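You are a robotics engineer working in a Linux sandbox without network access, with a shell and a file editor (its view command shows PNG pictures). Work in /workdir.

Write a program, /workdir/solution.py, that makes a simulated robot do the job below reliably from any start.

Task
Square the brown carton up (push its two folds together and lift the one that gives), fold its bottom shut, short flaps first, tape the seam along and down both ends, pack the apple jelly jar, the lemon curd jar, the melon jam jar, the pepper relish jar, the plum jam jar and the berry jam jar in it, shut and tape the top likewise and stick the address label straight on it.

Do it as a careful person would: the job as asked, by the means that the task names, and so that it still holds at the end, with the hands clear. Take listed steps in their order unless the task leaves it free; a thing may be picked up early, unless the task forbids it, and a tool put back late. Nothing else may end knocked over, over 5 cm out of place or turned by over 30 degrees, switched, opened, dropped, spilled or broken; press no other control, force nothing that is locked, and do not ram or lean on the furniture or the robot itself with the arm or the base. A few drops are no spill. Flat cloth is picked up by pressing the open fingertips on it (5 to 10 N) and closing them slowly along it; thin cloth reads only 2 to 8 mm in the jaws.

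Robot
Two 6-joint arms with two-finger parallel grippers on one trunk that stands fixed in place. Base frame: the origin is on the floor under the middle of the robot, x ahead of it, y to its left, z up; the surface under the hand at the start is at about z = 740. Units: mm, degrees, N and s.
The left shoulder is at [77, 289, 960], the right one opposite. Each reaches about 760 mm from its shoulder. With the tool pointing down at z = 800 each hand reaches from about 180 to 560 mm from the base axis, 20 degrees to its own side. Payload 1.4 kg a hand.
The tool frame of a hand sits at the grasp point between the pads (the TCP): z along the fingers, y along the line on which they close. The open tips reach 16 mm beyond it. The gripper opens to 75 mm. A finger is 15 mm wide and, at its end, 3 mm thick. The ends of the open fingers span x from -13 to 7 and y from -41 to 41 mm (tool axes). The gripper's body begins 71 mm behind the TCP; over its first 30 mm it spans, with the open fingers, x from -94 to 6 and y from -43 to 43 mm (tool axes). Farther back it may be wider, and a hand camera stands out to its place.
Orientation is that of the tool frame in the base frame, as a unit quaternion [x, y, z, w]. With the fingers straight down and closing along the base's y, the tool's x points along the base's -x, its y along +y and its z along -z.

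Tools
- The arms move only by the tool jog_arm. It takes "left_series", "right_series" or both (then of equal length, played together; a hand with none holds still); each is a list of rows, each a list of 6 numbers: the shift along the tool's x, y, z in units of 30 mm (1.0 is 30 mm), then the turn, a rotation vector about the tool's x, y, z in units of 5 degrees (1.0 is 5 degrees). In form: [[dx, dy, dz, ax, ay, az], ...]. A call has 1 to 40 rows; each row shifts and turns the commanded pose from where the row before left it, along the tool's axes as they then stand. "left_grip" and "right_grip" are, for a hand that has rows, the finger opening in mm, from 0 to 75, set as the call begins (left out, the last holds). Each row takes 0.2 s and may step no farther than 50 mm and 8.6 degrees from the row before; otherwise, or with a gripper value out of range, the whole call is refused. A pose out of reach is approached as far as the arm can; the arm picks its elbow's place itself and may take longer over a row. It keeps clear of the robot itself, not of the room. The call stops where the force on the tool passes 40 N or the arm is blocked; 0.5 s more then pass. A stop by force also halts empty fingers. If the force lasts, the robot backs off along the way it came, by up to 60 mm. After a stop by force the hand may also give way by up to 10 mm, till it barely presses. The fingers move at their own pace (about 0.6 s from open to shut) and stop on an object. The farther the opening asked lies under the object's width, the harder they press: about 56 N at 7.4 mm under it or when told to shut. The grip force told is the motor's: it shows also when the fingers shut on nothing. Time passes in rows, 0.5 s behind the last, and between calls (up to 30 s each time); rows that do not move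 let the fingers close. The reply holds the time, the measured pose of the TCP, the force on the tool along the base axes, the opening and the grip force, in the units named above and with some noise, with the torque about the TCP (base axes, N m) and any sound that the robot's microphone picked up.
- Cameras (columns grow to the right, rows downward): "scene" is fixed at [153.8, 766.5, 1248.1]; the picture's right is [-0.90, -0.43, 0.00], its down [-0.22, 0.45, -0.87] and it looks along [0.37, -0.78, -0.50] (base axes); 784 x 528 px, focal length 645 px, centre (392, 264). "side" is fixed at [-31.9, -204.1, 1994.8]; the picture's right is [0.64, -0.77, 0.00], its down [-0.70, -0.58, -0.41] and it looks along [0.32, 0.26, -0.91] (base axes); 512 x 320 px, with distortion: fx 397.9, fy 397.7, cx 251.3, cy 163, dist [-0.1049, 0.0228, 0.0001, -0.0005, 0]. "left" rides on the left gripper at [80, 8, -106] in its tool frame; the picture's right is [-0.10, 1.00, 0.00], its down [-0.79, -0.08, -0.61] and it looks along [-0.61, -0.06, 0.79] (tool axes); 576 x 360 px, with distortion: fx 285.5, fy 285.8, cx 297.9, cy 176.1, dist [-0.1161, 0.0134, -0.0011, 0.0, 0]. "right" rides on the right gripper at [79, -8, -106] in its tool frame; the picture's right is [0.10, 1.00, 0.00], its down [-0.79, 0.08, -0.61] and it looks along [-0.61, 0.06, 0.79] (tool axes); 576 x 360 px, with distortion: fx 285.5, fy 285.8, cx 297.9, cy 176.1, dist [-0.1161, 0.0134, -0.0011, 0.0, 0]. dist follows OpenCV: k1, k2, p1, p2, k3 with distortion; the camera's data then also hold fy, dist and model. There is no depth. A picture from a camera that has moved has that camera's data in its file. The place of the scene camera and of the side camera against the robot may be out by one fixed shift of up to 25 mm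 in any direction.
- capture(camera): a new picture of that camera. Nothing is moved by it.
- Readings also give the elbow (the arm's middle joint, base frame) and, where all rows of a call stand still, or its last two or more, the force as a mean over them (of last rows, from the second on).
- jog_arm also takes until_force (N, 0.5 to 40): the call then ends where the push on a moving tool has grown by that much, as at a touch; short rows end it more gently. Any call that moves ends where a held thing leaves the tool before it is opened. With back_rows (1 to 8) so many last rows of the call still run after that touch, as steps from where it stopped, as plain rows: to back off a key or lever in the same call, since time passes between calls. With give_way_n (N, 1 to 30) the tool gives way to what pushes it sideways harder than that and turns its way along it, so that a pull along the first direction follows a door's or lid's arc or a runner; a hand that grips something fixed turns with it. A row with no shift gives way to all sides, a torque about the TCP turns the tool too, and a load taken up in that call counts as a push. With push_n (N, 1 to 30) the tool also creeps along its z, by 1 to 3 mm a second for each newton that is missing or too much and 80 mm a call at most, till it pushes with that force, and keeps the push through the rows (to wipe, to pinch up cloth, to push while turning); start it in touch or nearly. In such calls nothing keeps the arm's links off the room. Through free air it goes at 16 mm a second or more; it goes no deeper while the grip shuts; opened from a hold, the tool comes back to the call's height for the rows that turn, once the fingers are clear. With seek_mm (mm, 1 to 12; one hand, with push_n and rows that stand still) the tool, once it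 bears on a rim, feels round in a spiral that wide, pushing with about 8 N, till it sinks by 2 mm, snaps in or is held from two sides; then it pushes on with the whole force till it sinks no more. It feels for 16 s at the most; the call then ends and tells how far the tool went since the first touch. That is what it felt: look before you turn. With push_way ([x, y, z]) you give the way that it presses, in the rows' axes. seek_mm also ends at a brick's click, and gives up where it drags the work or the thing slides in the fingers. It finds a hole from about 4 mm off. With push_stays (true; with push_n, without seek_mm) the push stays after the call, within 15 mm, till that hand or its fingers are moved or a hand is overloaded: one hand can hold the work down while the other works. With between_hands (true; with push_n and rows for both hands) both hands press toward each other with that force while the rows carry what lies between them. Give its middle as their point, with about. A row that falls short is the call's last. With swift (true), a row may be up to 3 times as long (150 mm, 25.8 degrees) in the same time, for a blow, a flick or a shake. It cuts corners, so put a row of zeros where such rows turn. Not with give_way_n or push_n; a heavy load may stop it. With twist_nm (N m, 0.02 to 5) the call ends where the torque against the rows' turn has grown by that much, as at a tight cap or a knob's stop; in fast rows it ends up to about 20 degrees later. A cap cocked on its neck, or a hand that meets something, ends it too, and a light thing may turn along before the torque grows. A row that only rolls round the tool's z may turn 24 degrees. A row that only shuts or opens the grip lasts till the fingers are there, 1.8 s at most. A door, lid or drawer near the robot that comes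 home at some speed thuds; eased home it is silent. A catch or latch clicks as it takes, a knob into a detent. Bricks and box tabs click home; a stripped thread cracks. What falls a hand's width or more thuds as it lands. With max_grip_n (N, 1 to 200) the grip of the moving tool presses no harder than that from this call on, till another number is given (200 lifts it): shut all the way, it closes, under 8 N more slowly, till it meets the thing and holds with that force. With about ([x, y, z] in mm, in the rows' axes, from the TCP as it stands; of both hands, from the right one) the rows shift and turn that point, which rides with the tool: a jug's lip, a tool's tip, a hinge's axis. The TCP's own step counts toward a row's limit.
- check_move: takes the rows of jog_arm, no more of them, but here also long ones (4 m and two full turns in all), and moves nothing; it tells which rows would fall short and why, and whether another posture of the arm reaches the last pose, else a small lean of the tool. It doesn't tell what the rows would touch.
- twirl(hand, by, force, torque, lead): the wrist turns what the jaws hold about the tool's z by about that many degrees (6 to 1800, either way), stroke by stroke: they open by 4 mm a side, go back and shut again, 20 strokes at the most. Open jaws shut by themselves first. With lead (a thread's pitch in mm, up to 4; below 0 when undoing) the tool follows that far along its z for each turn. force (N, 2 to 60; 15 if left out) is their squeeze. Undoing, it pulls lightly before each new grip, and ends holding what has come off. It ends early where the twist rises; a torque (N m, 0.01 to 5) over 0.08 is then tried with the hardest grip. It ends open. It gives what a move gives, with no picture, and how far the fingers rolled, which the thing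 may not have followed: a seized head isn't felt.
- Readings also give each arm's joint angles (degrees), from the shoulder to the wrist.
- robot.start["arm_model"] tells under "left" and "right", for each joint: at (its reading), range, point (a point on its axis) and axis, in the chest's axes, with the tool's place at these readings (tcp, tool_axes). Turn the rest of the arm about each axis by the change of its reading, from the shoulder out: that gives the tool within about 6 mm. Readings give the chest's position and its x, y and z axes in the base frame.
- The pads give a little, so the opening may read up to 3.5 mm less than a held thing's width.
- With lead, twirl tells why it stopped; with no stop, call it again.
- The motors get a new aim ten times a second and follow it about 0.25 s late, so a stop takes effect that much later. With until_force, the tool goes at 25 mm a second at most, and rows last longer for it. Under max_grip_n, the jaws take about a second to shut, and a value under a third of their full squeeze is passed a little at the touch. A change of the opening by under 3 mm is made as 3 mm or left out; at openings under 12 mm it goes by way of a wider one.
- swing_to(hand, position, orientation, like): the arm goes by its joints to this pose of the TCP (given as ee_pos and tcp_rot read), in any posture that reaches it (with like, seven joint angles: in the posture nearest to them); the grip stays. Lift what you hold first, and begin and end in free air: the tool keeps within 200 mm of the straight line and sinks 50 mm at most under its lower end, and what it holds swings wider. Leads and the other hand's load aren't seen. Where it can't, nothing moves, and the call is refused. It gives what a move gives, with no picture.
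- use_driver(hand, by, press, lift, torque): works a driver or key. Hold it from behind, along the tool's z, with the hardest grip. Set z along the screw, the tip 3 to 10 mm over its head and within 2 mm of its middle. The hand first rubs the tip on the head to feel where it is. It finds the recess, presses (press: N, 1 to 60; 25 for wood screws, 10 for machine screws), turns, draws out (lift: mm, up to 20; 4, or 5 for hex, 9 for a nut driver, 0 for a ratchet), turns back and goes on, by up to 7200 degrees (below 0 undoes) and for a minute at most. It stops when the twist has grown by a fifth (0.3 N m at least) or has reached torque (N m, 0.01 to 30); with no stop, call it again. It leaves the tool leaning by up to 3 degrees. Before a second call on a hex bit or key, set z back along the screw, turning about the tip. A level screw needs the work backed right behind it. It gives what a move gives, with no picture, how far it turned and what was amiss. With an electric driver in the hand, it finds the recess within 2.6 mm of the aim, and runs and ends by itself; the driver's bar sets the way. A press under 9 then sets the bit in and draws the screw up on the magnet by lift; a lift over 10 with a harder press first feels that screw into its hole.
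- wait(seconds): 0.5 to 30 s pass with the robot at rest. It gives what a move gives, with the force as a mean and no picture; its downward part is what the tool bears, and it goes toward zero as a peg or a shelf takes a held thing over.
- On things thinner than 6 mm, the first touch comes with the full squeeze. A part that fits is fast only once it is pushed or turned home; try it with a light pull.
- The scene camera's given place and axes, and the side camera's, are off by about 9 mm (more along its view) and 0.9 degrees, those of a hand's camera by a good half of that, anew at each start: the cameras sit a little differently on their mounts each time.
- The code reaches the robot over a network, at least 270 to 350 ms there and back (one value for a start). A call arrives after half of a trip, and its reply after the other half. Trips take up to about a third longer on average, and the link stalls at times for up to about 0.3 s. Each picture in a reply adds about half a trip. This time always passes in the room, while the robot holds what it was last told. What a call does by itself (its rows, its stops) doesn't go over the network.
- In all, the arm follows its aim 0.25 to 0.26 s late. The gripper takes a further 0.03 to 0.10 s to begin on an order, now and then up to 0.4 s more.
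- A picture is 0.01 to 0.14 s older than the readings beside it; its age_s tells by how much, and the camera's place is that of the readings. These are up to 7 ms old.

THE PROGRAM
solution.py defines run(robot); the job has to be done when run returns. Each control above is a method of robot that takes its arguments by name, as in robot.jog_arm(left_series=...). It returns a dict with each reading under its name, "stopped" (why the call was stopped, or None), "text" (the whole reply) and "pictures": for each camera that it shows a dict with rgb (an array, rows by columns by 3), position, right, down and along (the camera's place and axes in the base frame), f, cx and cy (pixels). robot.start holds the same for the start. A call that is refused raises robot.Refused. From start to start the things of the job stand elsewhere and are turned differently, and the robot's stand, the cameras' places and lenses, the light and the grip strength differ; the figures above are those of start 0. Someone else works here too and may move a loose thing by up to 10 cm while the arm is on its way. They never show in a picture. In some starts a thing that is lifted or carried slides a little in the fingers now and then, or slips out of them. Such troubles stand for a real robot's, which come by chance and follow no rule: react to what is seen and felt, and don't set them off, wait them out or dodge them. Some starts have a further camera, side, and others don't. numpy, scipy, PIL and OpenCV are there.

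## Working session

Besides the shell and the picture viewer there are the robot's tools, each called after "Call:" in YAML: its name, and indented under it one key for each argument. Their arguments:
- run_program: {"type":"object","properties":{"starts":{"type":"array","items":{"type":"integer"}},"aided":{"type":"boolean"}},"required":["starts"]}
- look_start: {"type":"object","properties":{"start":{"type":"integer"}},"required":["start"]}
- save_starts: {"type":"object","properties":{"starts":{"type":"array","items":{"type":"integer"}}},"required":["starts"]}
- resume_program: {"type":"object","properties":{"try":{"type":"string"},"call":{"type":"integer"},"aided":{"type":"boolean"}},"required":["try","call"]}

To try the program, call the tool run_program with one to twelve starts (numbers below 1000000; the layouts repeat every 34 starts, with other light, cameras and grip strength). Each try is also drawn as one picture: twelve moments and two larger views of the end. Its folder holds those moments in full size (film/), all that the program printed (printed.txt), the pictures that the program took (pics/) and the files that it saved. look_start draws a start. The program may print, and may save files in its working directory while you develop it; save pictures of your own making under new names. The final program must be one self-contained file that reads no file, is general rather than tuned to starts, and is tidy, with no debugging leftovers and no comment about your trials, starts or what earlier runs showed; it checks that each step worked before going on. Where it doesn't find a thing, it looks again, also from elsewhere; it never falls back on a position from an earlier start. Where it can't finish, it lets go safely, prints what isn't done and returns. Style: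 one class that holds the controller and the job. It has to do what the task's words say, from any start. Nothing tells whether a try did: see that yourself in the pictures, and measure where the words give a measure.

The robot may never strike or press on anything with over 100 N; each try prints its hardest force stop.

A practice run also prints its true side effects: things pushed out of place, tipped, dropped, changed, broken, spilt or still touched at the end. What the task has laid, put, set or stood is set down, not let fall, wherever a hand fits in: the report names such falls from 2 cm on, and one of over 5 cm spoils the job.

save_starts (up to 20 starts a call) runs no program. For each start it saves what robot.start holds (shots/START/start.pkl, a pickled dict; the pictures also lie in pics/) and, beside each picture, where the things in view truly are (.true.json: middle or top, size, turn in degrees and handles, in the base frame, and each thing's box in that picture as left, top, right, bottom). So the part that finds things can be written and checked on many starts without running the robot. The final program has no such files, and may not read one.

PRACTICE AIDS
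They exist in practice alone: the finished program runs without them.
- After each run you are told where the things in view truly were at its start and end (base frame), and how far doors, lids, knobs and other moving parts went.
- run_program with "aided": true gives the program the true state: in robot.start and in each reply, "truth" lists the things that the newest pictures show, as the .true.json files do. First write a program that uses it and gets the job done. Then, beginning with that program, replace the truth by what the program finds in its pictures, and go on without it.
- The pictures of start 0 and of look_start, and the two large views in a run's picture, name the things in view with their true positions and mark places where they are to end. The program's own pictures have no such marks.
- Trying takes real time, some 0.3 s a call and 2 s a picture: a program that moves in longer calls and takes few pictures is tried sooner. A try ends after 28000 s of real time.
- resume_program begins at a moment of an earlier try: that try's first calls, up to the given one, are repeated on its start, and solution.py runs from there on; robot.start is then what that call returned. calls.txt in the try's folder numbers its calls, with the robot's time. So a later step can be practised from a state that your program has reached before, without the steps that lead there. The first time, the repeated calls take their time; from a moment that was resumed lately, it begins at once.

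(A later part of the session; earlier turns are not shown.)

```bash
cd /workdir; cat src/55_* src/60_* src/65_*
```

```text
    # ------------------------------------------------------------ following things

    def locate(self, name, views, reach):
        """Look for a thing near where it was; False if it is not there."""
        if name in JAR_HUES:
            return name in self.find_jars(views, self.places[name], reach)
        turns = np.arange(-8, 9, 4) if reach < 50 else np.arange(-40, 41, 8)
        return self.find(name, views, self.places[name], reach, turns, 6 if reach < 50 else 12)

    def seek(self, hand, name):
        """Find a thing again, from more and more places."""
        views = []
        for rank in range(4):
            views += self.inspect(hand, vec(*self.places[name][:2], TABLE + 30), rank=rank)
            if any(self.locate(name, views, reach) for reach in (36, 144, 144 + 48 * rank)):
                return
        raise self.Failed(f"cannot find the {name}")

    def approach(self, hand, name, hover, opening):
        """Bring a hand to hover(place) of a thing, and see from there that the thing is still in that place."""
        for _ in range(4):
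            before = self.places[name]
            self.travel(hand, hover(before), grip=opening, exact=True)
            if not self.locate(name, self.look(hand), 24):
                self.seek(hand, name)
            elif np.linalg.norm(self.places[name][:2] - before[:2]) < 12:
                return
        raise self.Failed(f"the {name} does not stay in its place")

    def fitted(self, views, guess, reach):
        """The carton fitted to its outline in pictures, and the share of the outline that was found."""
        shape, turns = block_shape(carton_blocks(guess)), np.arange(-12, 13, 4) * (1 + reach // 60)
        for shift, _ in peaks(*search(views, card_tone, shape, guess.centre, reach, reach / 6, turns), 1):
            guess = changed(guess, np.r_[shift, np.zeros(5)])
        spread = np.r_[10, 10, 4, 1.5 if guess.corner > 80 else 6, np.where(guess.upper > 0, 8, 4)]
        change, share = fit(views, card_tone, lambda v: block_shape(carton_blocks(changed(guess, v))),
                            np.zeros(8), spread, (14, 9, 6, 4, 3))
        return changed(guess, change), share

    def track(self, hand, *others):
        """Look at the opened carton with a free hand, and note how it stands: about as it is
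        thought to, or as one of the other guesses."""
        views = []
        for rank in range(3):
            views += self.inspect(hand, self.carton.centre, rank=rank) + self.look("scene")[rank > 0:]
            for reach in (36, 120):
                carton, share = max((self.fitted(views, guess, reach) for guess in (self.carton, *others)),
                                    key=lambda result: result[1])
                self.note("carton", reach, share)
                if share > 0.35:
                    self.carton = carton
                    return
        raise self.Failed("cannot make out how the carton stands")

    # ------------------------------------------------------------ carrying

    def take(self, hand, name, width, weight=0, centre=NONE, balls=()):
        """Shut the fingers on a thing of about that width, and from now on reckon with its load."""
        opening = self.grip(hand, max(width - 10, 0))
        self.require(abs(opening - width) < min(5, 0.75 * width), f"the {hand} hand missed the {name}")
        self.holding, self.load[hand], self.carried[hand] = name, (weight, centre), np.reshape(balls, (-1, 4))

    def release(self, hand, opening):
        self.holding, self.load[hand], self.carried[hand] = None, (0.0, NONE), np.zeros((0, 4))
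        self.grip(hand, opening)

    def set_down(self, hand, way, opening):
        """Lower what is held till something bears it, and let it go."""
        self.go(hand, raised(way, 8), step=10)
        self.load[hand] = (0.0, NONE)
        self.go(hand, raised(way, -2), step=5, exact=False)
        self.release(hand, opening)

    # ------------------------------------------------------------ the jars

    def jar_hold(self, hand, name, spot, tilt, height):
        """The roomiest way to hold a jar that stands on a spot, with its room."""
        room = self.room(hand, 75, [name])
        ways = [place(vec(*spot[:2], height), lean(azimuth, tilt), at=PAD) for azimuth in range(-180, 180, 10)]
        return max(((room(way, over(way), raised(way, 60)), way) for way in ways), key=lambda result: result[0])

    def pick_jar(self, hand, name, tilt, height):
        self.approach(hand, name, lambda spot: over(self.jar_hold(hand, name, spot, tilt, height)[1]), 75)
        way = place(vec(*self.places[name][:2], height), self.way[hand].R, at=PAD)
        self.go(hand, over(way, 0.6), way, step=10, exact=True)
        middle = PAD + way.R.T @ Z * ((TABLE + JAR_TOP) / 2 - height)
        self.take(hand, name, 50, 2.7, middle, [*middle, 33])
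        self.go(hand, raised(way, 25), step=10)

    def free_spots(self, name, xs, ys):
        """Spots on the table where a jar has room."""
        obstacles, edge = self.obstacles([name, "table"]), self.places["table edge"][0]
        return [vec(x, y, 0) for y, x in product(ys, xs)
                if x > edge + 42 and block_gap(vec([x, y, JAR_TOP, 26]), obstacles) > 35]

    def jar_move(self, name):
        """A hand, a tilt and a way point that bring a jar aside, or else nearer; None if there is none."""
        first = max(self.places["table edge"][0] + 45, 250)
        aside = [spot for spot in self.free_spots(name, first + np.arange(3) * 88, ASIDE - np.arange(4) * 88)
                 if self.jar_hold("right", name, spot, SLOTS[list(JAR_HUES).index(name)].tilt, 778)[0] > 10]
        nearer = [spot for spot in self.free_spots(name, range(600, 419, -60), range(-240, 1, 60))
                  if np.linalg.norm(spot - shoulder("right")) < np.linalg.norm(self.places[name] - shoulder("right")) - 30]
        for hand, spots, tilts in (("right", aside, (10, 25, 40)), ("right", nearer, (50, 58)), ("left", nearer, (30, 42, 50, 58))):
            for tilt in tilts:
                if self.jar_hold(hand, name, self.places[name], tilt, 774)[0] > (6 if tilt < 58 else -3):
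                    for spot in spots:
                        room, way = self.jar_hold(hand, name, spot, tilt, 774)
                        if room > 4:
                            return hand, tilt, way
        return None

    def jars_in_the_way(self):
        names = [name for name in JAR_HUES if self.places[name][1] > ASIDE + 25]
        return sorted(names, key=lambda name: np.linalg.norm(self.places[name] - shoulder("right")))

    def clear_table(self):
        """Stand the jars at the side, and fetch those behind the carton once that has been drawn nearer."""
        for _ in range(14):
            waiting = self.jars_in_the_way()
            if not waiting:
                return
            name, move = next(((name, move) for name in waiting if (move := self.jar_move(name))), (None, None))
            if not move:
                self.slide_flat(self.turning_spot())
                self.require(any(map(self.jar_move, waiting)), f"cannot reach the {waiting[0]}")
                continue
            hand, tilt, way = move
            self.park(OTHER[hand])
            self.pick_jar(hand, name, tilt, 774)
            self.travel(hand, raised(way, 25))
            self.set_down(hand, way, 75)
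            self.places[name] = vec(*(way.p + way.R @ PAD)[:2], 0)
            self.go(hand, over(way))
            if not self.locate(name, self.look(hand), 24):
                self.seek(hand, name)
        raise self.Failed("the jars do not stay aside")

    def pack(self):
        self.park("left")
        for name, slot in zip(JAR_HUES, SLOTS):
            if name in self.packed:
                continue
            self.track("right")
            self.pick_jar("right", name, slot.tilt, slot.hold)
            above, entry, *inside, down = into_slot(self.carton, slot)
            self.travel("right", above)
            self.go("right", entry, exact=True)
            self.go("right", *inside, step=10, exact=True)
            self.set_down("right", down, 60)
            self.packed.append(name)
            del self.places[name]
            self.go("right", *inside[::-1], entry, above, step=10)

    # ------------------------------------------------------------ opening the carton

    def flat_room(self, flat, more=0):
        """How far the flat carton, made that much longer, keeps from other things and from tipping off the table."""
        blocks = [standing(flat, flat[2], (2 * (LONG_HINGE + FLAP), LONG + SHORT + more, 13))]
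        return min(self.room_for(blocks, ["flat"]), flat[0] - self.places["table edge"][0] - 60)

    def turning_spot(self):
        """A near place of the flat carton where it can be turned any way."""
        spots = [vec(x, y, 0) for x, y in product(range(380, 481, 20), range(-80, 221, 20))]
        return max(spots, key=lambda spot: min(self.flat_room(spot + (0, 0, yaw)) for yaw in (-55, -35, 35, 55)) - spot[0] / 20)

    def opening_spot(self):
        """Where both hands have room to open the flat carton and to stand it up."""
        rooms = {hand: self.room(hand, 0, ["flat", "table"]) for hand in HANDS}

        def room(flat):
            lying = opened(flat)
            steps = [{hand: at_fold(hand, flat, -14, 0) for hand in HANDS}, *(opening_ways(flat, corner) for corner in (0, 60, 94))]
            return min(self.flat_room(flat, 20), self.room_for(carton_blocks(lying), ["flat"]),
                       rooms["right"](nip_upper(lying, 15), backed(nip_upper(lying, 15), 45)),
                       *(rooms[hand](*(ways[hand] for ways in steps)) for hand in HANDS))
        spots = [vec(x, y, 0) for x, y in product(range(460, 511, 10), range(-40, 241, 20))]
        return max(spots, key=lambda flat: min(room(flat), 20) - np.linalg.norm(flat - (490, 90, 0)) / 20)

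    def flat_path(self, goal):
        """Places through which the flat carton may slide to a goal: straight, or by way of a turn elsewhere."""
        start = self.places["flat"] * (1, 1, 0) + Z * wrap(self.places["flat"][2])
        spot = self.turning_spot()
        paths = [[start, goal], [start, spot + Z * start[2], goal], [start, spot + Z * start[2], spot, goal],
                 [start, vec(spot[0], *start[1:]), spot + Z * start[2], spot, goal], [start, start - 40 * Y, spot, goal]]
        paths = [np.vstack([np.linspace(a, b, 2 + int(np.linalg.norm((b - a) * (1, 1, 3)) / 15))[1:]
                            for a, b in zip(path, path[1:])]) for path in paths]
        return np.vstack([start, min(paths, key=lambda path: sum((CLEAR - self.flat_room(flat)) ** 2 + 10 for flat in path))])

    def slide_flat(self, goal):
        """Press the left hand's open fingertips on the flat carton and slide it to a place."""
        self.park("right")
        for _ in range(6):
            self.seek("left", "flat")
            off = self.places["flat"] - goal
            if np.linalg.norm(off[:2]) < 12 and abs(wrap(off[2])) < 4:
                return
            path, room = self.flat_path(goal), self.room("left", 75, ["flat", "table"])

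            def stroke(offset, azimuth, tilt):
                ways = (place(vec(*flat[:2], TABLE + 12) + rz(flat[2]) @ offset, lean(azimuth + flat[2], tilt)) for flat in path)
                return list(takewhile(lambda way: room(way, raised(way, 50)) > 8, ways))
            strokes = (stroke(*hold) for hold in product((NONE, -60 * X, 60 * X, 70 * Y, -70 * Y), range(-180, 180, 20), (0, 16)))
            ways = max(strokes, key=lambda ways: len(ways) and len(ways) + room(ways[0], ways[-1]) / 10)
            self.require(len(ways) > 1, "cannot slide the flat carton")
            self.travel("left", raised(ways[0], 45), grip=75, exact=True)
            depth = self.feel({"left": ways[0]._replace(force=-6 * Z)})["left"]
            self.require(abs(depth) < 9, "the hand did not come down on the flat carton")
            steps = np.diff([way.p for way in ways], axis=0)
            self.go("left", *(raised(way, -depth)._replace(force=step * (1, 1, 0) / 8 - 6 * Z)
                              for way, step in zip(ways[1:], steps)), step=16)
            self.go("left", ways[-1], raised(ways[-1], 50))
            self.places["flat"] = path[len(ways) - 1]
        raise self.Failed("the flat carton does not go to its place")

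    def square_up(self):
        """Push the folds together and lift the right one, which gives."""
        self.slide_flat(self.opening_spot())
        flat = self.places["flat"]
        for hand in HANDS:
            self.travel(hand, at_fold(hand, flat, -14, 50), grip=0)
        self.move({hand: [at_fold(hand, flat, -14, 15)] for hand in HANDS}, step=12)
        self.settle(*HANDS)
        sunk = self.feel({hand: at_fold(hand, flat, -14, 0, force=-3 * Z) for hand in HANDS})
        self.move({hand: [at_fold(hand, flat, -14, 4 - sunk[hand])] for hand in HANDS})
        met = self.feel({hand: at_fold(hand, flat, -4, 3 - sunk[hand], force=-5 * SIDE[hand] * Y) for hand in HANDS})
        self.require(abs(sum(met.values()) + 4) < 12, "the fingers did not meet the carton's folds")
        felt = {hand: (met[hand] - 4, 3 - sunk[hand]) for hand in HANDS}

        def follow(*stages):
            steps = [opening_ways(flat, corner, squeeze, felt) for corner, squeeze in stages]
            self.move({hand: [ways[hand] for ways in steps] for hand in HANDS}, step=5, rest=2)
            return np.linalg.norm(self.point("left") - self.point("right"))
        for squeeze in (11.5, 13, 14.5):
            shut = follow((0, squeeze))
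            follow((10, squeeze))
            if follow((20, squeeze - 1.5), (35, 6)) < shut - 7:
                break
            follow((15, 8), (0, 5))
        else:
            raise self.Failed("the carton's fold does not give")
        follow((50, 4), (58, 3), (70, 3), (80, 3), (94, 3))
        self.move({"right": [self.shifted("right", by) for by in ((0, -45, -5), (0, -110, -25), (0, -150, -25), (0, -150, 60))],
                   "left": [self.shifted("left", by) for by in (NONE, NONE, (0, 30, 10), (0, 60, 80))]}, step=5)
        del self.places["flat"]
        self.carton = opened(flat)

    def work_spot(self, lower):
        """The carton, with its lower flaps folded that far, where both hands have room to shut and tape it."""
        edge = self.places["table edge"][0]
        spots = [upright(x, y, lower=lower) for x, y in product(range(370, 461, 10), range(-40, 21, 10))]
        return max(spots, key=lambda carton: min(
            self.room_for(carton_blocks(carton), ["carton", "gun"]), carton.centre[0] - edge - (40 if lower else 72))
            - np.linalg.norm(carton.centre[:2] - (400, -20)) / 5)

    def stand_up(self):
        """Take the opened carton by a flap and stand it on its top flaps."""
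        self.park("left")
        self.track("right", *(resting(sheared(self.carton, corner)) for corner in (35, 47, 70)))
        goal = sheared(self.work_spot(0), self.carton.corner)
        start, end = nip_upper(self.carton, 15), nip_upper(goal)
        self.travel("right", backed(start, 45), grip=40, exact=True)
        self.go("right", start, step=8)
        self.take("right", "carton", 2.6)
        self.go("right", *(raised(blend(start, end, t), 60 * sin(180 * t) + 10 * t) for t in np.linspace(0.2, 1, 5)), step=12)
        self.go("right", raised(end, -4), step=5)
        self.release("right", 30)
        self.carton = goal
        self.go("right", backed(end, 50))
```

```bash
cd /workdir; cat src/70_* src/75_* src/80_*; cat dev.py
```

```text
    # ------------------------------------------------------------ folding the flaps

    def nip(self, hand, way):
        self.travel(hand, backed(way, 45), grip=36, exact=True)
        self.go(hand, way, step=8)
        self.take(hand, "carton's flap", 2.6)

    def fold_short_flap(self, flap):
        """One hand holds the front flap; the other pushes the carton square and the short flap well in."""
        hand, holder = HANDS[flap], HANDS[1 - flap]
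        self.track("right")
        self.park(hand)
        self.nip(holder, nip_front(holder, self.carton))
        if not self.carton.lower.any():
            self.carton = sheared(self.work_spot(0), self.carton.corner)._replace(upper=self.carton.upper)
            way = nip_front(holder, self.carton)
            self.go(holder, raised(self.way[holder], 4), raised(way, 4), way, step=8, exact=True)
        square = sheared(self.carton, 90)

        def pushing(corner, fold, push=0, sideways=0, off=0):
            carton = sheared(square, corner)
            return on_flap(carton, flap, fold, np.interp(corner, (45, 90), (45, 70)), np.interp(fold, (0, 90), (45, 22)),
                           along=5, off=off, push=push, extra=-walls(carton)[flap][1] * sideways)
        first = min(self.carton.corner, 90)
        self.travel(hand, pushing(first, 0, off=30), grip=0, exact=True)
        stages = [(first, 0, 1), (max(first, 75), 7, 3), (max(first, 86), 10, 3), (90, 20, 4), (90, 35, 4), (90, 50, 4, 0.5),
                  (90, 70, 4, 1), (90, 85, 4, 2), (90, 100, 4, 2), (90, 112, 4, 1), (90, 124, 4)]
        self.go(hand, *(pushing(*stage) for stage in stages), step=6)
        reached = np.linalg.norm(self.miss(hand)) < 22
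        self.go(hand, *(pushing(90, fold) for fold in (110, 90, 70, 50, 30)), pushing(90, 20, off=30), step=8)
        self.release(holder, 36)
        self.go(holder, backed(self.way[holder], 50))
        self.carton = folded(square, flap, 66) if reached else self.carton
        self.require(reached, "a short flap does not go down")

    def fold_back_flap(self):
        """The right hand holds both short flaps down while the left one turns the back flap over them."""
        self.park("left")
        self.track("right")
        carton = self.carton
        holding = [on_flap(carton, LEFT, fold, 72, 64, 30, 15, off, push)
                   for fold, off, push in ((45, 25, 0), (60, 0, 0), (80, 0, 3), (90, 0, 5))]
        self.travel("left", holding[0], grip=0, exact=True)
        self.go("left", *holding[1:], step=6)
        self.travel("right", on_short_flaps(carton, 80, 18), grip=75)
        self.go("right", on_short_flaps(carton, 50, 15), exact=True)
        self.go("right", *(on_short_flaps(carton, *stage) for stage in ((24, 9, 1), (13, 4, 2.5), (3, 0, 4))), step=5)
        self.carton = carton._replace(upper=vec(90, 90, 0, 0))
        self.go("left", self.shifted("left", (0, 10, 15)), self.shifted("left", (0, 70, 45)), step=10)
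        self.nip("left", nip_back(carton, 0))
        self.go("left", *(nip_back(carton, fold) for fold in range(10, 61, 10)), step=6)
        self.go("right", on_short_flaps(carton, 20), on_short_flaps(carton, 80, 30), on_short_flaps(carton, 100, 150))
        self.go("left", nip_back(carton, 50), nip_back(carton, 38))
        self.release("left", 30)
        self.go("left", backed(nip_back(carton, 38), 45))
        self.carton = carton._replace(upper=vec(80, 80, 0, 35))

    def fold_front_flap(self):
        """The left hand holds the back flap flat till the front flap is over the short ones, too."""
        self.park("left")
        self.track("right")
        self.travel("left", on_flap(self.carton, BACK, 33, 60, 50, 58, -15, 22), grip=0, exact=True)
        self.go("left", *(on_flap(self.carton, BACK, fold, 60, 50, 58, -15, -1, push, -Z * down)
                          for fold, push, down in ((33, 0, 2), (45, 4, 2), (60, 4, 2), (75, 4, 2), (90, 4, 4))), step=6)
        self.carton = self.carton._replace(upper=vec(90, 90, 0, 90))
        self.track("right")
        carton, n = self.carton, self.carton.axes[:, 1]
        hold = on_flap(carton, BACK, 90, 70, 22, 55, -35, -1, 7)
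        self.go("left", hold, step=6)

        def pushing(fold, push=0, off=-1):
            return on_flap(carton, FRONT, fold, 60, np.interp(fold, (30, 90), (50, 28)), np.interp(fold, (60, 90), (64, 58)),
                           22, off, push)
        self.travel("right", pushing(0, off=22), grip=0, exact=True)
        ways = [pushing(fold, min(6, fold / 3)) for fold in (0, 8, 18, 30, 48, 62)]
        self.move({"right": ways, "left": [hold._replace(force=-9 * Z - 0.7 * n * (way.force @ n)) for way in ways]}, step=6)
        self.go("left", on_flap(carton, BACK, 70, 70, 22, 60, -40, push=2), on_flap(carton, BACK, 45, 70, 22, 64, -50), step=6)
        self.go("left", self.shifted("left", (0, 90, 40)))
        self.go("right", pushing(78, 7), pushing(92, 9), step=6)
        self.go("right", pushing(70, 2), pushing(45), pushing(40, off=25), step=6)
        self.carton = carton._replace(upper=vec(85, 85, 50, 50))

    # ------------------------------------------------------------ taping

    def take_gun(self, grasp):
        self.approach("left", "gun", lambda gun: raised(on_gun(gun, grasp), 75), 75)
        way = on_gun(self.places["gun"], grasp)
        self.go("left", raised(way, 45), way, step=10, exact=True)
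        self.take("left", "gun", 21.8, 3.8, grasp.R.T @ (vec(20, 0, GUN_MIDDLE) - grasp.p),
                  moved(GUN_BALLS, -grasp.R.T @ grasp.p, grasp.R.T))
        self.go("left", raised(way, 20), step=8)

    def put_gun(self, gun, grasp):
        way = on_gun(gun, grasp)
        self.travel("left", raised(way, 20), exact=True)
        self.set_down("left", way, 75)
        self.places["gun"] = gun
        self.go("left", raised(way, 75))

    def ready_gun(self):
        """Lay the gun so that the left hand can take it the way it is used, away from the carton."""
        self.park("right")
        self.seek("left", "gun")
        if self.gun_home is None:
            self.gun_home = self.places["gun"]
        room, edge = self.room("left", 75, ["gun", "table"]), self.places["table edge"][0]
        hub = vec(*self.gun_home[:2], 0) + rz(self.gun_home[2]) @ HUB
        beside = np.vstack([moved(hand_balls("left", 50), *clasp("left", vec(390, -20, 815), 0, roll, 30)[:2]) for roll in (-30, 60)])

        def merit(gun):
            ways = [raised(on_gun(gun, grasp), up) for grasp in (GUN_CARRY, GUN_USE) for up in (0, 75)]
            blocks = placed_blocks(KINDS["gun"].solid, vec(*gun[:2], 0), rz(gun[2]))
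            return min(room(*ways), self.room_for(blocks, ["gun"]), 12) + min(block_gap(beside, stacked(blocks)), CLEAR) / 10
        guns = [vec(*(vec(x, y, 0) - rz(yaw) @ HUB)[:2], yaw) for x, y, yaw in
                product(np.arange(edge + 70, 580, 30), hub[1] - np.arange(0, 100, 30), range(-100, -19, 10))]
        gun = max(guns, key=lambda gun: merit(gun) - np.linalg.norm(gun - self.gun_home) / 200)
        self.take_gun(GUN_CARRY)
        self.put_gun(gun, GUN_CARRY)

    def return_gun(self):
        self.take_gun(GUN_CARRY)
        self.put_gun(self.gun_home, GUN_CARRY)
        self.seek("left", "gun")
        off = self.places["gun"] - self.gun_home
        self.require(np.linalg.norm(off[:2]) < 25 and abs(wrap(off[2])) < 12, "the gun is not back in its place")

    def roll_on_top(self, start, end):
        """Press the roller on the seam and draw it along."""
        carton = self.carton
        sunk = self.feel({"left": rolling(carton, start, ON_TOP, 18, -3 * Z)})["left"]
        self.require(abs(sunk) < 15, "the gun did not come down on the seam")
        self.go("left", *(rolling(carton, along, ON_TOP - sunk, 18, -5.5 * Z) for along in (start, end)), step=6)
        self.go("left", rolling(carton, end - 4, ON_TOP - sunk + 2, 18))

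    def roll_on_end(self, hand, heights, slope, hold):
        """Press the roller on the end wall at that hand's side and draw it along, while the right hand holds the carton."""
        carton, side = self.carton, SIDE[hand]
        for up, push in ((heights[0], 1.5), (heights[0], 4.5), (heights[1], 4.5), (heights[1], 0)):
            way = rolling(carton, -side * ON_END, up, slope, X * side * push)
            self.move({"left": [way], "right": [hold._replace(force=hold.force - way.force / 2)]}, step=3.5)

    def tack(self):
        """The right hand presses the long flaps shut, and a short strip of tape keeps them so."""
        self.park("right")
        if self.holding != "gun":
            self.take_gun(GUN_USE)
        self.travel("left", rolling(self.carton, -220, 110, 15))
        self.track("right")
        carton = self.carton
        self.travel("right", on_long_flaps(carton, 62), grip=75, exact=True)
        self.go("right", *(on_long_flaps(carton, *stage) for stage in ((40, 1), (28, 4), (15, 7), (5, 9), (0, 11))), step=5)
        self.require(abs(self.miss("right")[2]) < 12, "the long flaps do not go down")
        self.carton = carton._replace(upper=np.full(4, 90.0))
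        self.go("left", rolling(carton, -150, 105, 18), rolling(carton, -20, 88, 18), exact=True)
        self.roll_on_top(-20, -88)
        self.go("left", rolling(carton, -110, 80, 18), rolling(carton, -240, 90, 15), step=8)
        self.go("right", on_long_flaps(carton, 0), on_long_flaps(carton, 62), step=8)

    def tape(self):
        """One strip up the right end, along the seam and down the left end."""
        self.track("right")
        carton = self.carton
        self.travel("right", on_front_edge(carton, 25), grip=0, exact=True)
        sunk = self.feel({"right": on_front_edge(carton, 0, -3 * Z)})["right"]
        self.require(abs(sunk) < 12, "the hand did not come down on the carton")
        hold = on_front_edge(carton, -sunk, -9 * Z)
        self.go("right", hold)
        self.go("left", *(rolling(carton, *stage) for stage in ((-150, 100, 15, NONE, 15), (0, 95, 15, NONE, 15), (142, 88, 20),
                                                                (142, 55, 12), (136, 8, 10))), exact=True)
        self.roll_on_end("right", (8, 42), 10, hold)
        self.go("left", rolling(carton, 128, 74, 14), rolling(carton, 100, 74, 18), step=5)
        self.roll_on_top(97, -88)
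        self.go("left", rolling(carton, -105, 75, 25), rolling(carton, -130, 70, 40), rolling(carton, -132, 38, 50), step=5)
        self.roll_on_end("left", (36, 8), 50, hold)
        self.go("left", rolling(carton, -230, 30, 30), rolling(carton, -260, 110, 15), step=10)
        self.go("right", on_front_edge(carton, 0), on_front_edge(carton, 60), step=8)
        self.park("right")
        self.put_gun(self.places["gun"], GUN_USE)

    # ------------------------------------------------------------ turning and shifting the carton

    def clasps(self, carton, goal, grip_point, rolls):
        """Way points, for each hand, that lift the carton by its ends and turn it as the rolls tell
        onto the place of a goal, and the cartons between."""
        turned = rolls[0] - rolls[1]
        steps = []
        for t, up in [(0, 0), (0, 12), *((t, 12) for t in np.linspace(0.1, 1, 10)), (1, -3)]:
            share = min(1, 2 * t)
            yaw = heading(carton) * (1 - share)
            axes = rz(yaw) @ ry(turned * t) @ rz(-heading(carton)) @ carton.axes
            pivot = within(carton, *grip_point) * (1 - share) + vec(*goal, 0) * share
            between = resting(carton._replace(centre=pivot - axes @ grip_point, axes=axes))
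            steps.append((between, within(between, *grip_point) + Z * up * bool(turned), yaw, rolls[0] - turned * t))
        return steps

    def clasp_room(self, steps):
        return min(min(self.room_for(carton_blocks(carton), ["carton"]) for carton, *_ in steps[::3]),
                   *(self.room(hand, 50, ["carton", "table"])(*(clasp(hand, *step[1:], off) for step, off in
                     ((steps[0], 25), (steps[5], 0), (steps[9], 0), (steps[-1], 25)))) for hand in HANDS))

    def carry_between_hands(self, steps):
        for hand in HANDS:
            self.travel(hand, clasp(hand, *steps[0][1:], 25), grip=50)
        self.settle(*HANDS)
        self.move({hand: [clasp(hand, *steps[0][1:], 5), clasp(hand, *steps[0][1:], 1, 8)] for hand in HANDS}, step=4)
        self.move({hand: [clasp(hand, *step[1:], 1, 8) for step in steps[1:]] for hand in HANDS}, step=8, swing=3)
        self.carton = steps[-1][0]
        self.move({hand: [clasp(hand, *steps[-1][1:], off) for off in (4, 25)] for hand in HANDS}, step=8)

    def quarter_turn(self, grip_point, rolls):
        """Tip the carton a quarter turn away from the robot."""
        self.park("left")
        self.track("right")
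        wanted = self.work_spot(90).centre[:2]
        goals = sorted(map(np.array, product(range(340, 461, 20), range(-100, 141, 20))), key=lambda goal: np.linalg.norm(goal - wanted))
        plans = [self.clasps(self.carton, goal, grip_point, rolls) for goal in goals if goal[0] > self.places["table edge"][0] + 50]
        self.carry_between_hands(next((plan for plan in plans if self.clasp_room(plan) > 10), None) or max(plans, key=self.clasp_room))

    def tip_over(self):
        self.quarter_turn(vec(0, -15, 0), (62, -28))

    def set_upright(self):
        self.quarter_turn(vec(0, 0, -22), (58, -32))
        self.carton = upright(*self.carton.centre[:2], lower=90)

    def shift(self, goal):
        """Slide the upright carton to a place between both hands, unless it is there."""
        for _ in range(3):
            self.park("left")
            self.track("right")
            if np.linalg.norm(self.carton.centre[:2] - goal) < 16 and abs(heading(self.carton)) < 6:
                return
            plans = [self.clasps(self.carton, goal, vec(0, 0, up), (roll, roll)) for up in (10, 30) for roll in (40, 60, 80)]
            self.carry_between_hands(max(plans, key=self.clasp_room))
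        raise self.Failed("the carton does not go to its place")

    def centre(self):
        self.shift(self.work_spot(90).centre[:2])

    # ------------------------------------------------------------ the label

    def label_ways(self, label):
        """The way to pinch the label's free end, and to peel it off."""
        edge = vec(*label[:2], LABEL_HEIGHT - 9) - rz(label[2]) @ X * LABEL_SIZE[0] / 2
        return [level_hand(edge + rz(label[2]) @ vec(forth, 0, up), label[2]) for forth, up in
                ((-45, 60), (-30, 0), (14, 0), (14, 12), (5, 20), (-20, 30), (-40, 50), (-50, 90), (-50, 130))]

    def make_room_for_label(self):
        self.park("left")
        self.seek("right", "label")
        hand = np.vstack([arm_balls("right", inverse("right", *way[:2])[0], hand_balls("right", 44))
                          for way in self.label_ways(self.places["label"])])
        spots = [upright(x, y, 0, 90, 90) for x, y in product(range(350, 441, 15), range(-20, 201, 20))] + [self.carton]
        goal = max(spots, key=lambda carton: min(
            block_gap(hand, stacked(carton_blocks(carton))), self.room_for(carton_blocks(carton), ["carton"]),
            carton.centre[0] - self.places["table edge"][0] - 40) - np.linalg.norm(carton.centre - self.carton.centre) / 50)
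        self.shift(goal.centre[:2])

    def stick_label(self):
        """Lay the label along the back flap; the left hand presses it down while the right one slides out."""
        carton = self.carton
        self.approach("right", "label", lambda label: self.label_ways(label)[0], 44)
        _, before, pinch, *peel = self.label_ways(self.places["label"])
        self.go("right", before, exact=True)
        self.go("right", pinch, step=6)
        self.take("right", "address label", 0.35, balls=[0, 0, 60, 45])
        self.go("right", *peel, step=5)

        def laying(along, up):
            return level_hand(within(carton, along, 32, LONG_HINGE + 2 + up), heading(carton) + 90)

        def pressing(along, up, push=0):
            R = aimed(heading(carton) - 70, 20, Y)
            return place(within(carton, along, 32, LONG_HINGE + 2 + up), R, -Z * push)
        self.travel("right", laying(20, 100), exact=True)
        self.go("right", laying(20, 70), exact=True)
        self.go("right", laying(20, 58), laying(26, 45), laying(34, 25), laying(37, 8), step=5)
        self.carried["right"] = np.zeros((0, 4))
        self.travel("left", pressing(-40, 30), grip=0, exact=True)
        self.go("left", pressing(-40, 0, 4), pressing(-40, 0, 8), step=5)
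        self.go("left", pressing(-40, 15), pressing(-8, 25), pressing(-8, 0, 4), pressing(-8, 0, 9), step=5)
        self.release("right", 10)
        self.go("right", *(laying(*stage) for stage in ((50, 10), (65, 10), (80, 12), (100, 20), (130, 40))), step=4)
        self.go("left", pressing(-8, 25), pressing(38, 25), pressing(38, 0, 4), pressing(38, 0, 8), step=5)
        self.go("left", pressing(38, 25), pressing(-60, 70), step=8)

    # ------------------------------------------------------------ the job

    def steps(self):
        def shutting(end):
            return [(f"fold the {end}'s right flap", lambda: self.fold_short_flap(RIGHT)),
                    (f"fold the {end}'s left flap", lambda: self.fold_short_flap(LEFT)),
                    (f"fold the {end}'s back flap", self.fold_back_flap),
                    (f"fold the {end}'s front flap", self.fold_front_flap),
                    (f"tack the {end}", self.tack),
                    (f"tape the {end}", self.tape)]
        return [("find the things", self.survey),
                ("move the jars aside", self.clear_table),
                ("square the carton up", self.square_up),
                ("stand the carton up", self.stand_up),
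                ("lay the tape gun ready", self.ready_gun),
                *shutting("bottom"),
                ("tip the carton over", self.tip_over),
                ("set the carton upright", self.set_upright),
                ("place the carton for packing", self.centre),
                ("pack the jars", self.pack),
                ("place the carton for shutting", self.centre),
                *shutting("top"),
                ("put the tape gun back", self.return_gun),
                ("make room for the label", self.make_room_for_label),
                ("stick the label on", self.stick_label),
                ("draw the hands back", lambda: self.park(*HANDS))]
import sys,glob,pickle,os; sys.path.insert(0,'/workdir')
from packer import *
import packer
np.set_printoptions(precision=1,suppress=True,linewidth=200)
LOG=None
def log(*a):
    global LOG
    if LOG is None: LOG=open('log.txt','w')
    print(*a,file=LOG,flush=True)
def gunR(az,lam):
    m=rz(az)[:,0]; gx=-(Z*cos(lam)+m*sin(lam)); gy=-m*cos(lam)+Z*sin(lam)
    return np.column_stack([gx,gy,cross(gx,gy)])
def gun_true(T,R0):
    t=T['red tape gun']; c=np.array(t['centre']); hd=np.array(t['handles'][0])-c
    def res(w):
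        R=turn(w)@R0; a=t['yaw']
        return np.r_[R@[-93.8,-16.9,0]-hd,(np.degrees(np.arccos(R[2,2]))-t['tilt'])*1.5,(R[1,0]*cos(a)-R[0,0]*sin(a))*100,w/50]
    R=turn(least_squares(res,np.zeros(3),diff_step=None,x_scale=1).x)@R0
    return c+R@[141.5,-50.5,0],R
class Counter:
    def __init__(s,robot): s.r=robot; s.n=0
    def __getattr__(s,k):
        
        if k=='spy': return None
        f=getattr(s.r,k)
        if k in('start','Refused'): return f
        def g(*a,**kw):
            s.n+=1; r=f(*a,**kw)
            if k=='jog_arm' and getattr(s,'spy',None): s.spy(kw,r)
            return r
        return g
class Abort(Exception): pass
def safe(f):
    def run(robot):
        try: f(robot)
        except Abort: pass
    return run
class Dev(Packer):
    verbose=False; strict=True; holding=None
    def __init__(s,robot,state=None):
        robot=Counter(robot); s.T={}
        if state:
            s.carried={h:np.zeros((0,4)) for h in HANDS}; s.blocks={}; s.__dict__.update(pickle.load(open('/workdir/runs/'+state+'.state','rb'))); robot.n=s.calls; s.robot=robot
            if 'left_ee_pos' in robot.start:
                log('resumed',state,'drift',[np.array(robot.start[h+'_ee_pos'])-s.reading[h+'_ee_pos'] for h in HANDS])
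        else: super().__init__(robot)
    def spy(s,kw,r):
        s.reading=r
        for h in HANDS:
            if h+'_series' in kw:
                q=s.joints(h); p0,R0=forward(h,s.aim[h]); p1,R1=forward(h,q); rows=np.array(kw[h+'_series'])
                log('   ',s.robot.n,h[0],len(rows),'cmd',round(np.linalg.norm(rows[:,:3].sum(0))*30),'lag',round(np.linalg.norm(p0-p1)),round(np.linalg.norm(turn_of(R0.T@R1))),s.aim[h]-q,'p',p1,'F',np.array(r[h+'_ft_force']),r['clock'])
    def mark(s,name):
        s.reading=s.robot.wait(seconds=0.5); s.calls=s.robot.n; s.reading={k:v for k,v in s.reading.items() if k not in('pictures','truth')}
        pickle.dump({k:v for k,v in s.__dict__.items() if k!='robot'},open(name+'.state','wb')); log('MARK',name,'call',s.calls,'t',s.reading['clock'])
    def play(s,aims,*a,**k):
        w={h:s.way[h] for h in aims}; ok=super().play(aims,*a,**k)
        ex=[l for l in s.reading['text'].split('\n') if l and not l.startswith(('clock','left_','right_','chest','left joints','right joints','stops so far','stopped in'))]
        if s.verbose:
            for h in aims: log(f"  t={s.reading['clock']} {h[0]} at={s.point(h,w[h].at)} err={s.point(h,w[h].at)-w[h].p-w[h].R@w[h].at} F={np.array(s.reading[h+'_ft_force'])} op={s.opening(h)}")
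        if ex or not ok: log('   !!',s.robot.n,(s.reading['stopped'] or '')[:90],ex)
        if not ok and s.strict and not k.get('until_force'): s.see('ABORT'); raise Abort()
        return ok
    def solve(s,h,w):
        q=super().solve(h,w); m=inverse(h,w.p,w.R)[1]
        if m<0 and s.robot.n!=getattr(s,'_w',0): s._w=s.robot.n; log('   UNREACH',h,w.p,q,round(m))
        return q
    def cap(s,*cs):
        for c in cs:
            r=s.robot.capture(camera=c); s.pic=r['pictures'][c]
            for t in r.get('truth',[]): s.T[t['name']]=dict(t,fresh=True)
    def see(s,tag='',cams=('scene',)):
        for t in s.T.values(): t['fresh']=False
        s.cap(*cams); o=[]
        for k,t in sorted(s.T.items()):
            if not t['fresh']: continue
            if 'carton' in k and 'leaflet' not in k:
                n=''.join(w[0] for w in k[13:].split())
                if 'now' in t: o.append(f"{n}={t['now']:.0f}")
                elif not n: o.append(f"root={t['centre']} yaw={t['yaw']} tilt={t['tilt']}")
                elif n!='i': o.append(str(t))
            elif not any(w in k for w in('jar','label','gun','leaflet')): o.append(str(t))
        log('T',tag,*o)
    def start0(s):
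        s.error['left'][OFFSET]=[.38,.26,.28,.16,-.11,-.98]; s.error['left'][SAG]=[0,0,.28,.07,.2,0]; s.error['left'][BASE]=[13.8,6.4,10.8]
        s.error['right'][OFFSET]=[.03,.16,.97,-.86,.33,-2.1]; s.error['right'][SAG]=[0,0,-.13,.35,.76,0]
        for h in HANDS: s.resync(h)
def parts(th,fl):
    e,n,a=np.eye(3); s=cos(th)*e+sin(th)*n; si=sin(th)*e-cos(th)*n
    W={'front':(105*e,n,89,51.5),'back':(105*e+150*s,-n,89,51.5),'left':(75*s,si,85,47.5),'right':(210*e+75*s,-si,85,47.5)}
    o={}
    for k,(c,inn,far,h) in W.items():
        o['brown carton'+('' if k=='front' else f' {k} wall')]=c
        for end,sg in(('bottom',1),('top',-1)):
            nm=f'brown carton {k} {end} flap'; f=fl.get(nm,0); o[nm]=c+sg*a*(h+(far-h)*cos(f))+inn*(far-h)*sin(f)
    return o
def tube(T):
    """origin (corner A, mid height), frame (e,n,a), theta from fresh truth"""
    F={k:t for k,t in T.items() if t['fresh']}
    th=[t['now'] if 'back' not in k else 180-t['now'] for k,t in F.items() if k.endswith(' wall')]; th=np.mean(th)
    P=parts(th,{k:t['now'] for k,t in F.items() if 'flap' in k}); ks=[k for k in P if k in F]
    A=np.array([P[k] for k in ks]); B=np.array([F[k]['centre'] for k in ks],float)
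    R=Rotation.align_vectors(B-B.mean(0),A-A.mean(0))[0].as_matrix(); o=B.mean(0)-R@A.mean(0)
    return o,R,th
def margin(h,ways): return round(min(inverse(h,w.p,w.R)[1] for w in ways))
def fresh(robot):
    r=robot.wait(seconds=0.5)
    for h in HANDS: r=robot.swing_to(hand=h,position=r[h+'_ee_pos'],orientation=r[h+'_tcp_rot']) if not globals().__setitem__('_a'+h,(r[h+'_ee_pos'],r[h+'_tcp_rot'])) else 0
    d=Dev(robot); d.reading=r; d.start0(); d.error['left'][BASE][2]=2.
    for h in HANDS:
        p,q=globals()['_a'+h]; d.aim[h]=inverse(h,np.array(p),Rotation.from_quat(q).as_matrix())[0]
    return d
```

```bash
cd /workdir; cat tools/sub.py tools/vt.py tools/mont.py; ls tools tmp | head -120; cat solution.py
```

```text
def sub(p,*pairs):
    p='/workdir/'+p; s=open(p).read()
    for a,b in pairs:
        assert a in s,(p,a); s=s.replace(a,b)
    open(p,'w').write(s)
def cut(p,a,b,new):
    "replace from the start of a up to the start of b (None: end of file)"
    p='/workdir/'+p; s=open(p).read(); i=s.index(a); j=s.index(b,i+1) if b else len(s); open(p,'w').write(s[:i]+new+s[j:])
import sys,pickle,time,glob; sys.path.insert(0,'/workdir'); sys.path.insert(0,'/workdir/tools')
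from packer import *
from mont import mont
np.set_printoptions(precision=1,suppress=True,linewidth=200)
class Rb:
    def __init__(s,st): s.start=st
def start(s):
    st=pickle.load(open(f'/workdir/shots/{s}/start.pkl','rb')); d=Packer(Rb(st)); return d,[d.view_of(c,st['pictures'][c]) for c in('scene','left','right')]
def draw(v,shape,tone=None,z=1,reach=3):
    im=cv2.resize(v.rgb,None,fx=z,fy=z,interpolation=cv2.INTER_CUBIC); i,o=outline(shape,v); P=shape.points[i]
    for u,k in zip(project(v,P),visible(v,P)): cv2.circle(im,tuple(np.clip((u+.5)*z-.5,-99,9999).round().astype(int)),1,(255,0,255) if k else (0,0,255),-1)
    if tone is not None:
        for u in snap(v,tone,shape,reach)[1]: im[int((u[1]+.5)*z)%im.shape[0],int((u[0]+.5)*z)%im.shape[1]]=(0,255,255)
    return im
SS=(0,3,5,6,8,9,10,13,14,19,23,27)
def survey(s):
    View.__new__.__defaults__=(None,); D=pickle.load(open(f'/workdir/runs/082_start{s}/survey.pkl','rb')); d,_=start(s); T={t['name']:t for t in D['T0']}; T.update(D['T'])
    d.seat=D['seat']; D['V']=[v._replace(state=v.state[0]+droop(v.camera,v.state[0],np.zeros(6))-PLAY*v.state[1]) if v.camera in HANDS else v for v in D['V']]; return d,[v._replace(rgb=np.clip(v.rgb*d.gains[v.camera],0,255).astype(np.uint8),tones={}) for v in D['V']],T
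def calibrated(s):
    d,V,T=survey(s); d.error,flat=pickle.load(open('/workdir/tmp/cal.pkl','rb'))[s]; return d,[d.located(v,d.error) for v in V],T,flat
def ortho(v,c,yaw,z,half,k=2):
    ys,xs=np.mgrid[half[1]:-half[1]:-1/k,-half[0]:half[0]:1/k]; P=np.stack([xs,ys,0*xs],-1)@rz(yaw).T+(*c[:2],z)
    return sample(v.rgb,project(v,P))
import sys
from PIL import Image, ImageDraw
def mont(files,out,cols=3,w=None,labels=None):
    ims=[Image.open(f).convert('RGB') if isinstance(f,str) else Image.fromarray(f) for f in files]
    if w is None: w=max(i.width for i in ims)
    ims=[i.resize((w,int(i.height*w/i.width)),Image.LANCZOS) for i in ims]
    h=max(i.height for i in ims); rows=(len(ims)+cols-1)//cols
    M=Image.new('RGB',(w*cols,h*rows))
    for k,i in enumerate(ims):
        M.paste(i,((k%cols)*w,(k//cols)*h))
        lab=labels[k] if labels else (files[k][-28:] if isinstance(files[k],str) else str(k))
        ImageDraw.Draw(M).text(((k%cols)*w+3,(k//cols)*h+3),lab,fill=(255,255,0))
    M.save(out)
if __name__=='__main__':
    mont(sys.argv[4:],sys.argv[1],int(sys.argv[2]),int(sys.argv[3]))
tmp:
a.txt
add.py
b.txt
cal.pkl
cal_0.pkl
cal_10.pkl
cal_13.pkl
cal_14.pkl
cal_19.pkl
cal_23.pkl
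cal_27.pkl
cal_3.pkl
cal_5.pkl
far.py
flip.py
hold.py
hold2.py
lay.py
lay2.py
layouts.pkl
m.png
m2.png
p1.py
p2.py
p3.py
scan.py
stand.py
t.py
truth.pkl
v1.py
v10.py
v11.py
v12.py
v13.py
v14.py
v15.py
v16.py
v2.py
v3.py
v4.py
v5.py
v6.py
v7.py
v8.py
v9.py
views.pkl

tools:
brief.sh
cal1.py
cal2.py
cal3.py
crop.py
g1.py
j1.py
l.sh
last.sh
maps.py
mont.py
o1.py
o2.py
s1.py
s2.py
sub.py
t1.py
vt.py
import sys; sys.path.insert(0,'/workdir')
from exp1 import *
@safe
def run(robot):
    d=Dev(robot); T0=robot.start.get('truth')
    V=[d.view_of(c,robot.start['pictures'][c]) for c in('scene','left','right')]
    d.blocks={'things':standing((500,100),0,(660,1200,95)),'leaflet':standing((800,100),0,(320,1200,290))}
    d.choose_parking(V[0]); log(d.parking)
    v=V[0]; tone=card_tone(v.rgb); c=flat_carton(450,130,0)
    sc,pl=search([v],[tone],carton_shape(c),c.centre,(220,240),20,np.arange(-90,90,7.5)); tg=c.centre+(*peaks(sc,pl,1)[0][0][:2],0); log(tg)
    d.park('right'); d.park('left'); V+=d.look('scene')
    for h in HANDS:
        V+=d.tour(h,tg+(0,-60*(h=='right'),0),9); log(h,d.reading['clock'],d.robot.n)
    V+=d.look('scene'); d.see('end',('scene',))
    pickle.dump(dict(V=V,T0=T0,T=d.T,seat=d.seat),open('survey.pkl','wb'))
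    d.mark('surveyed')
```

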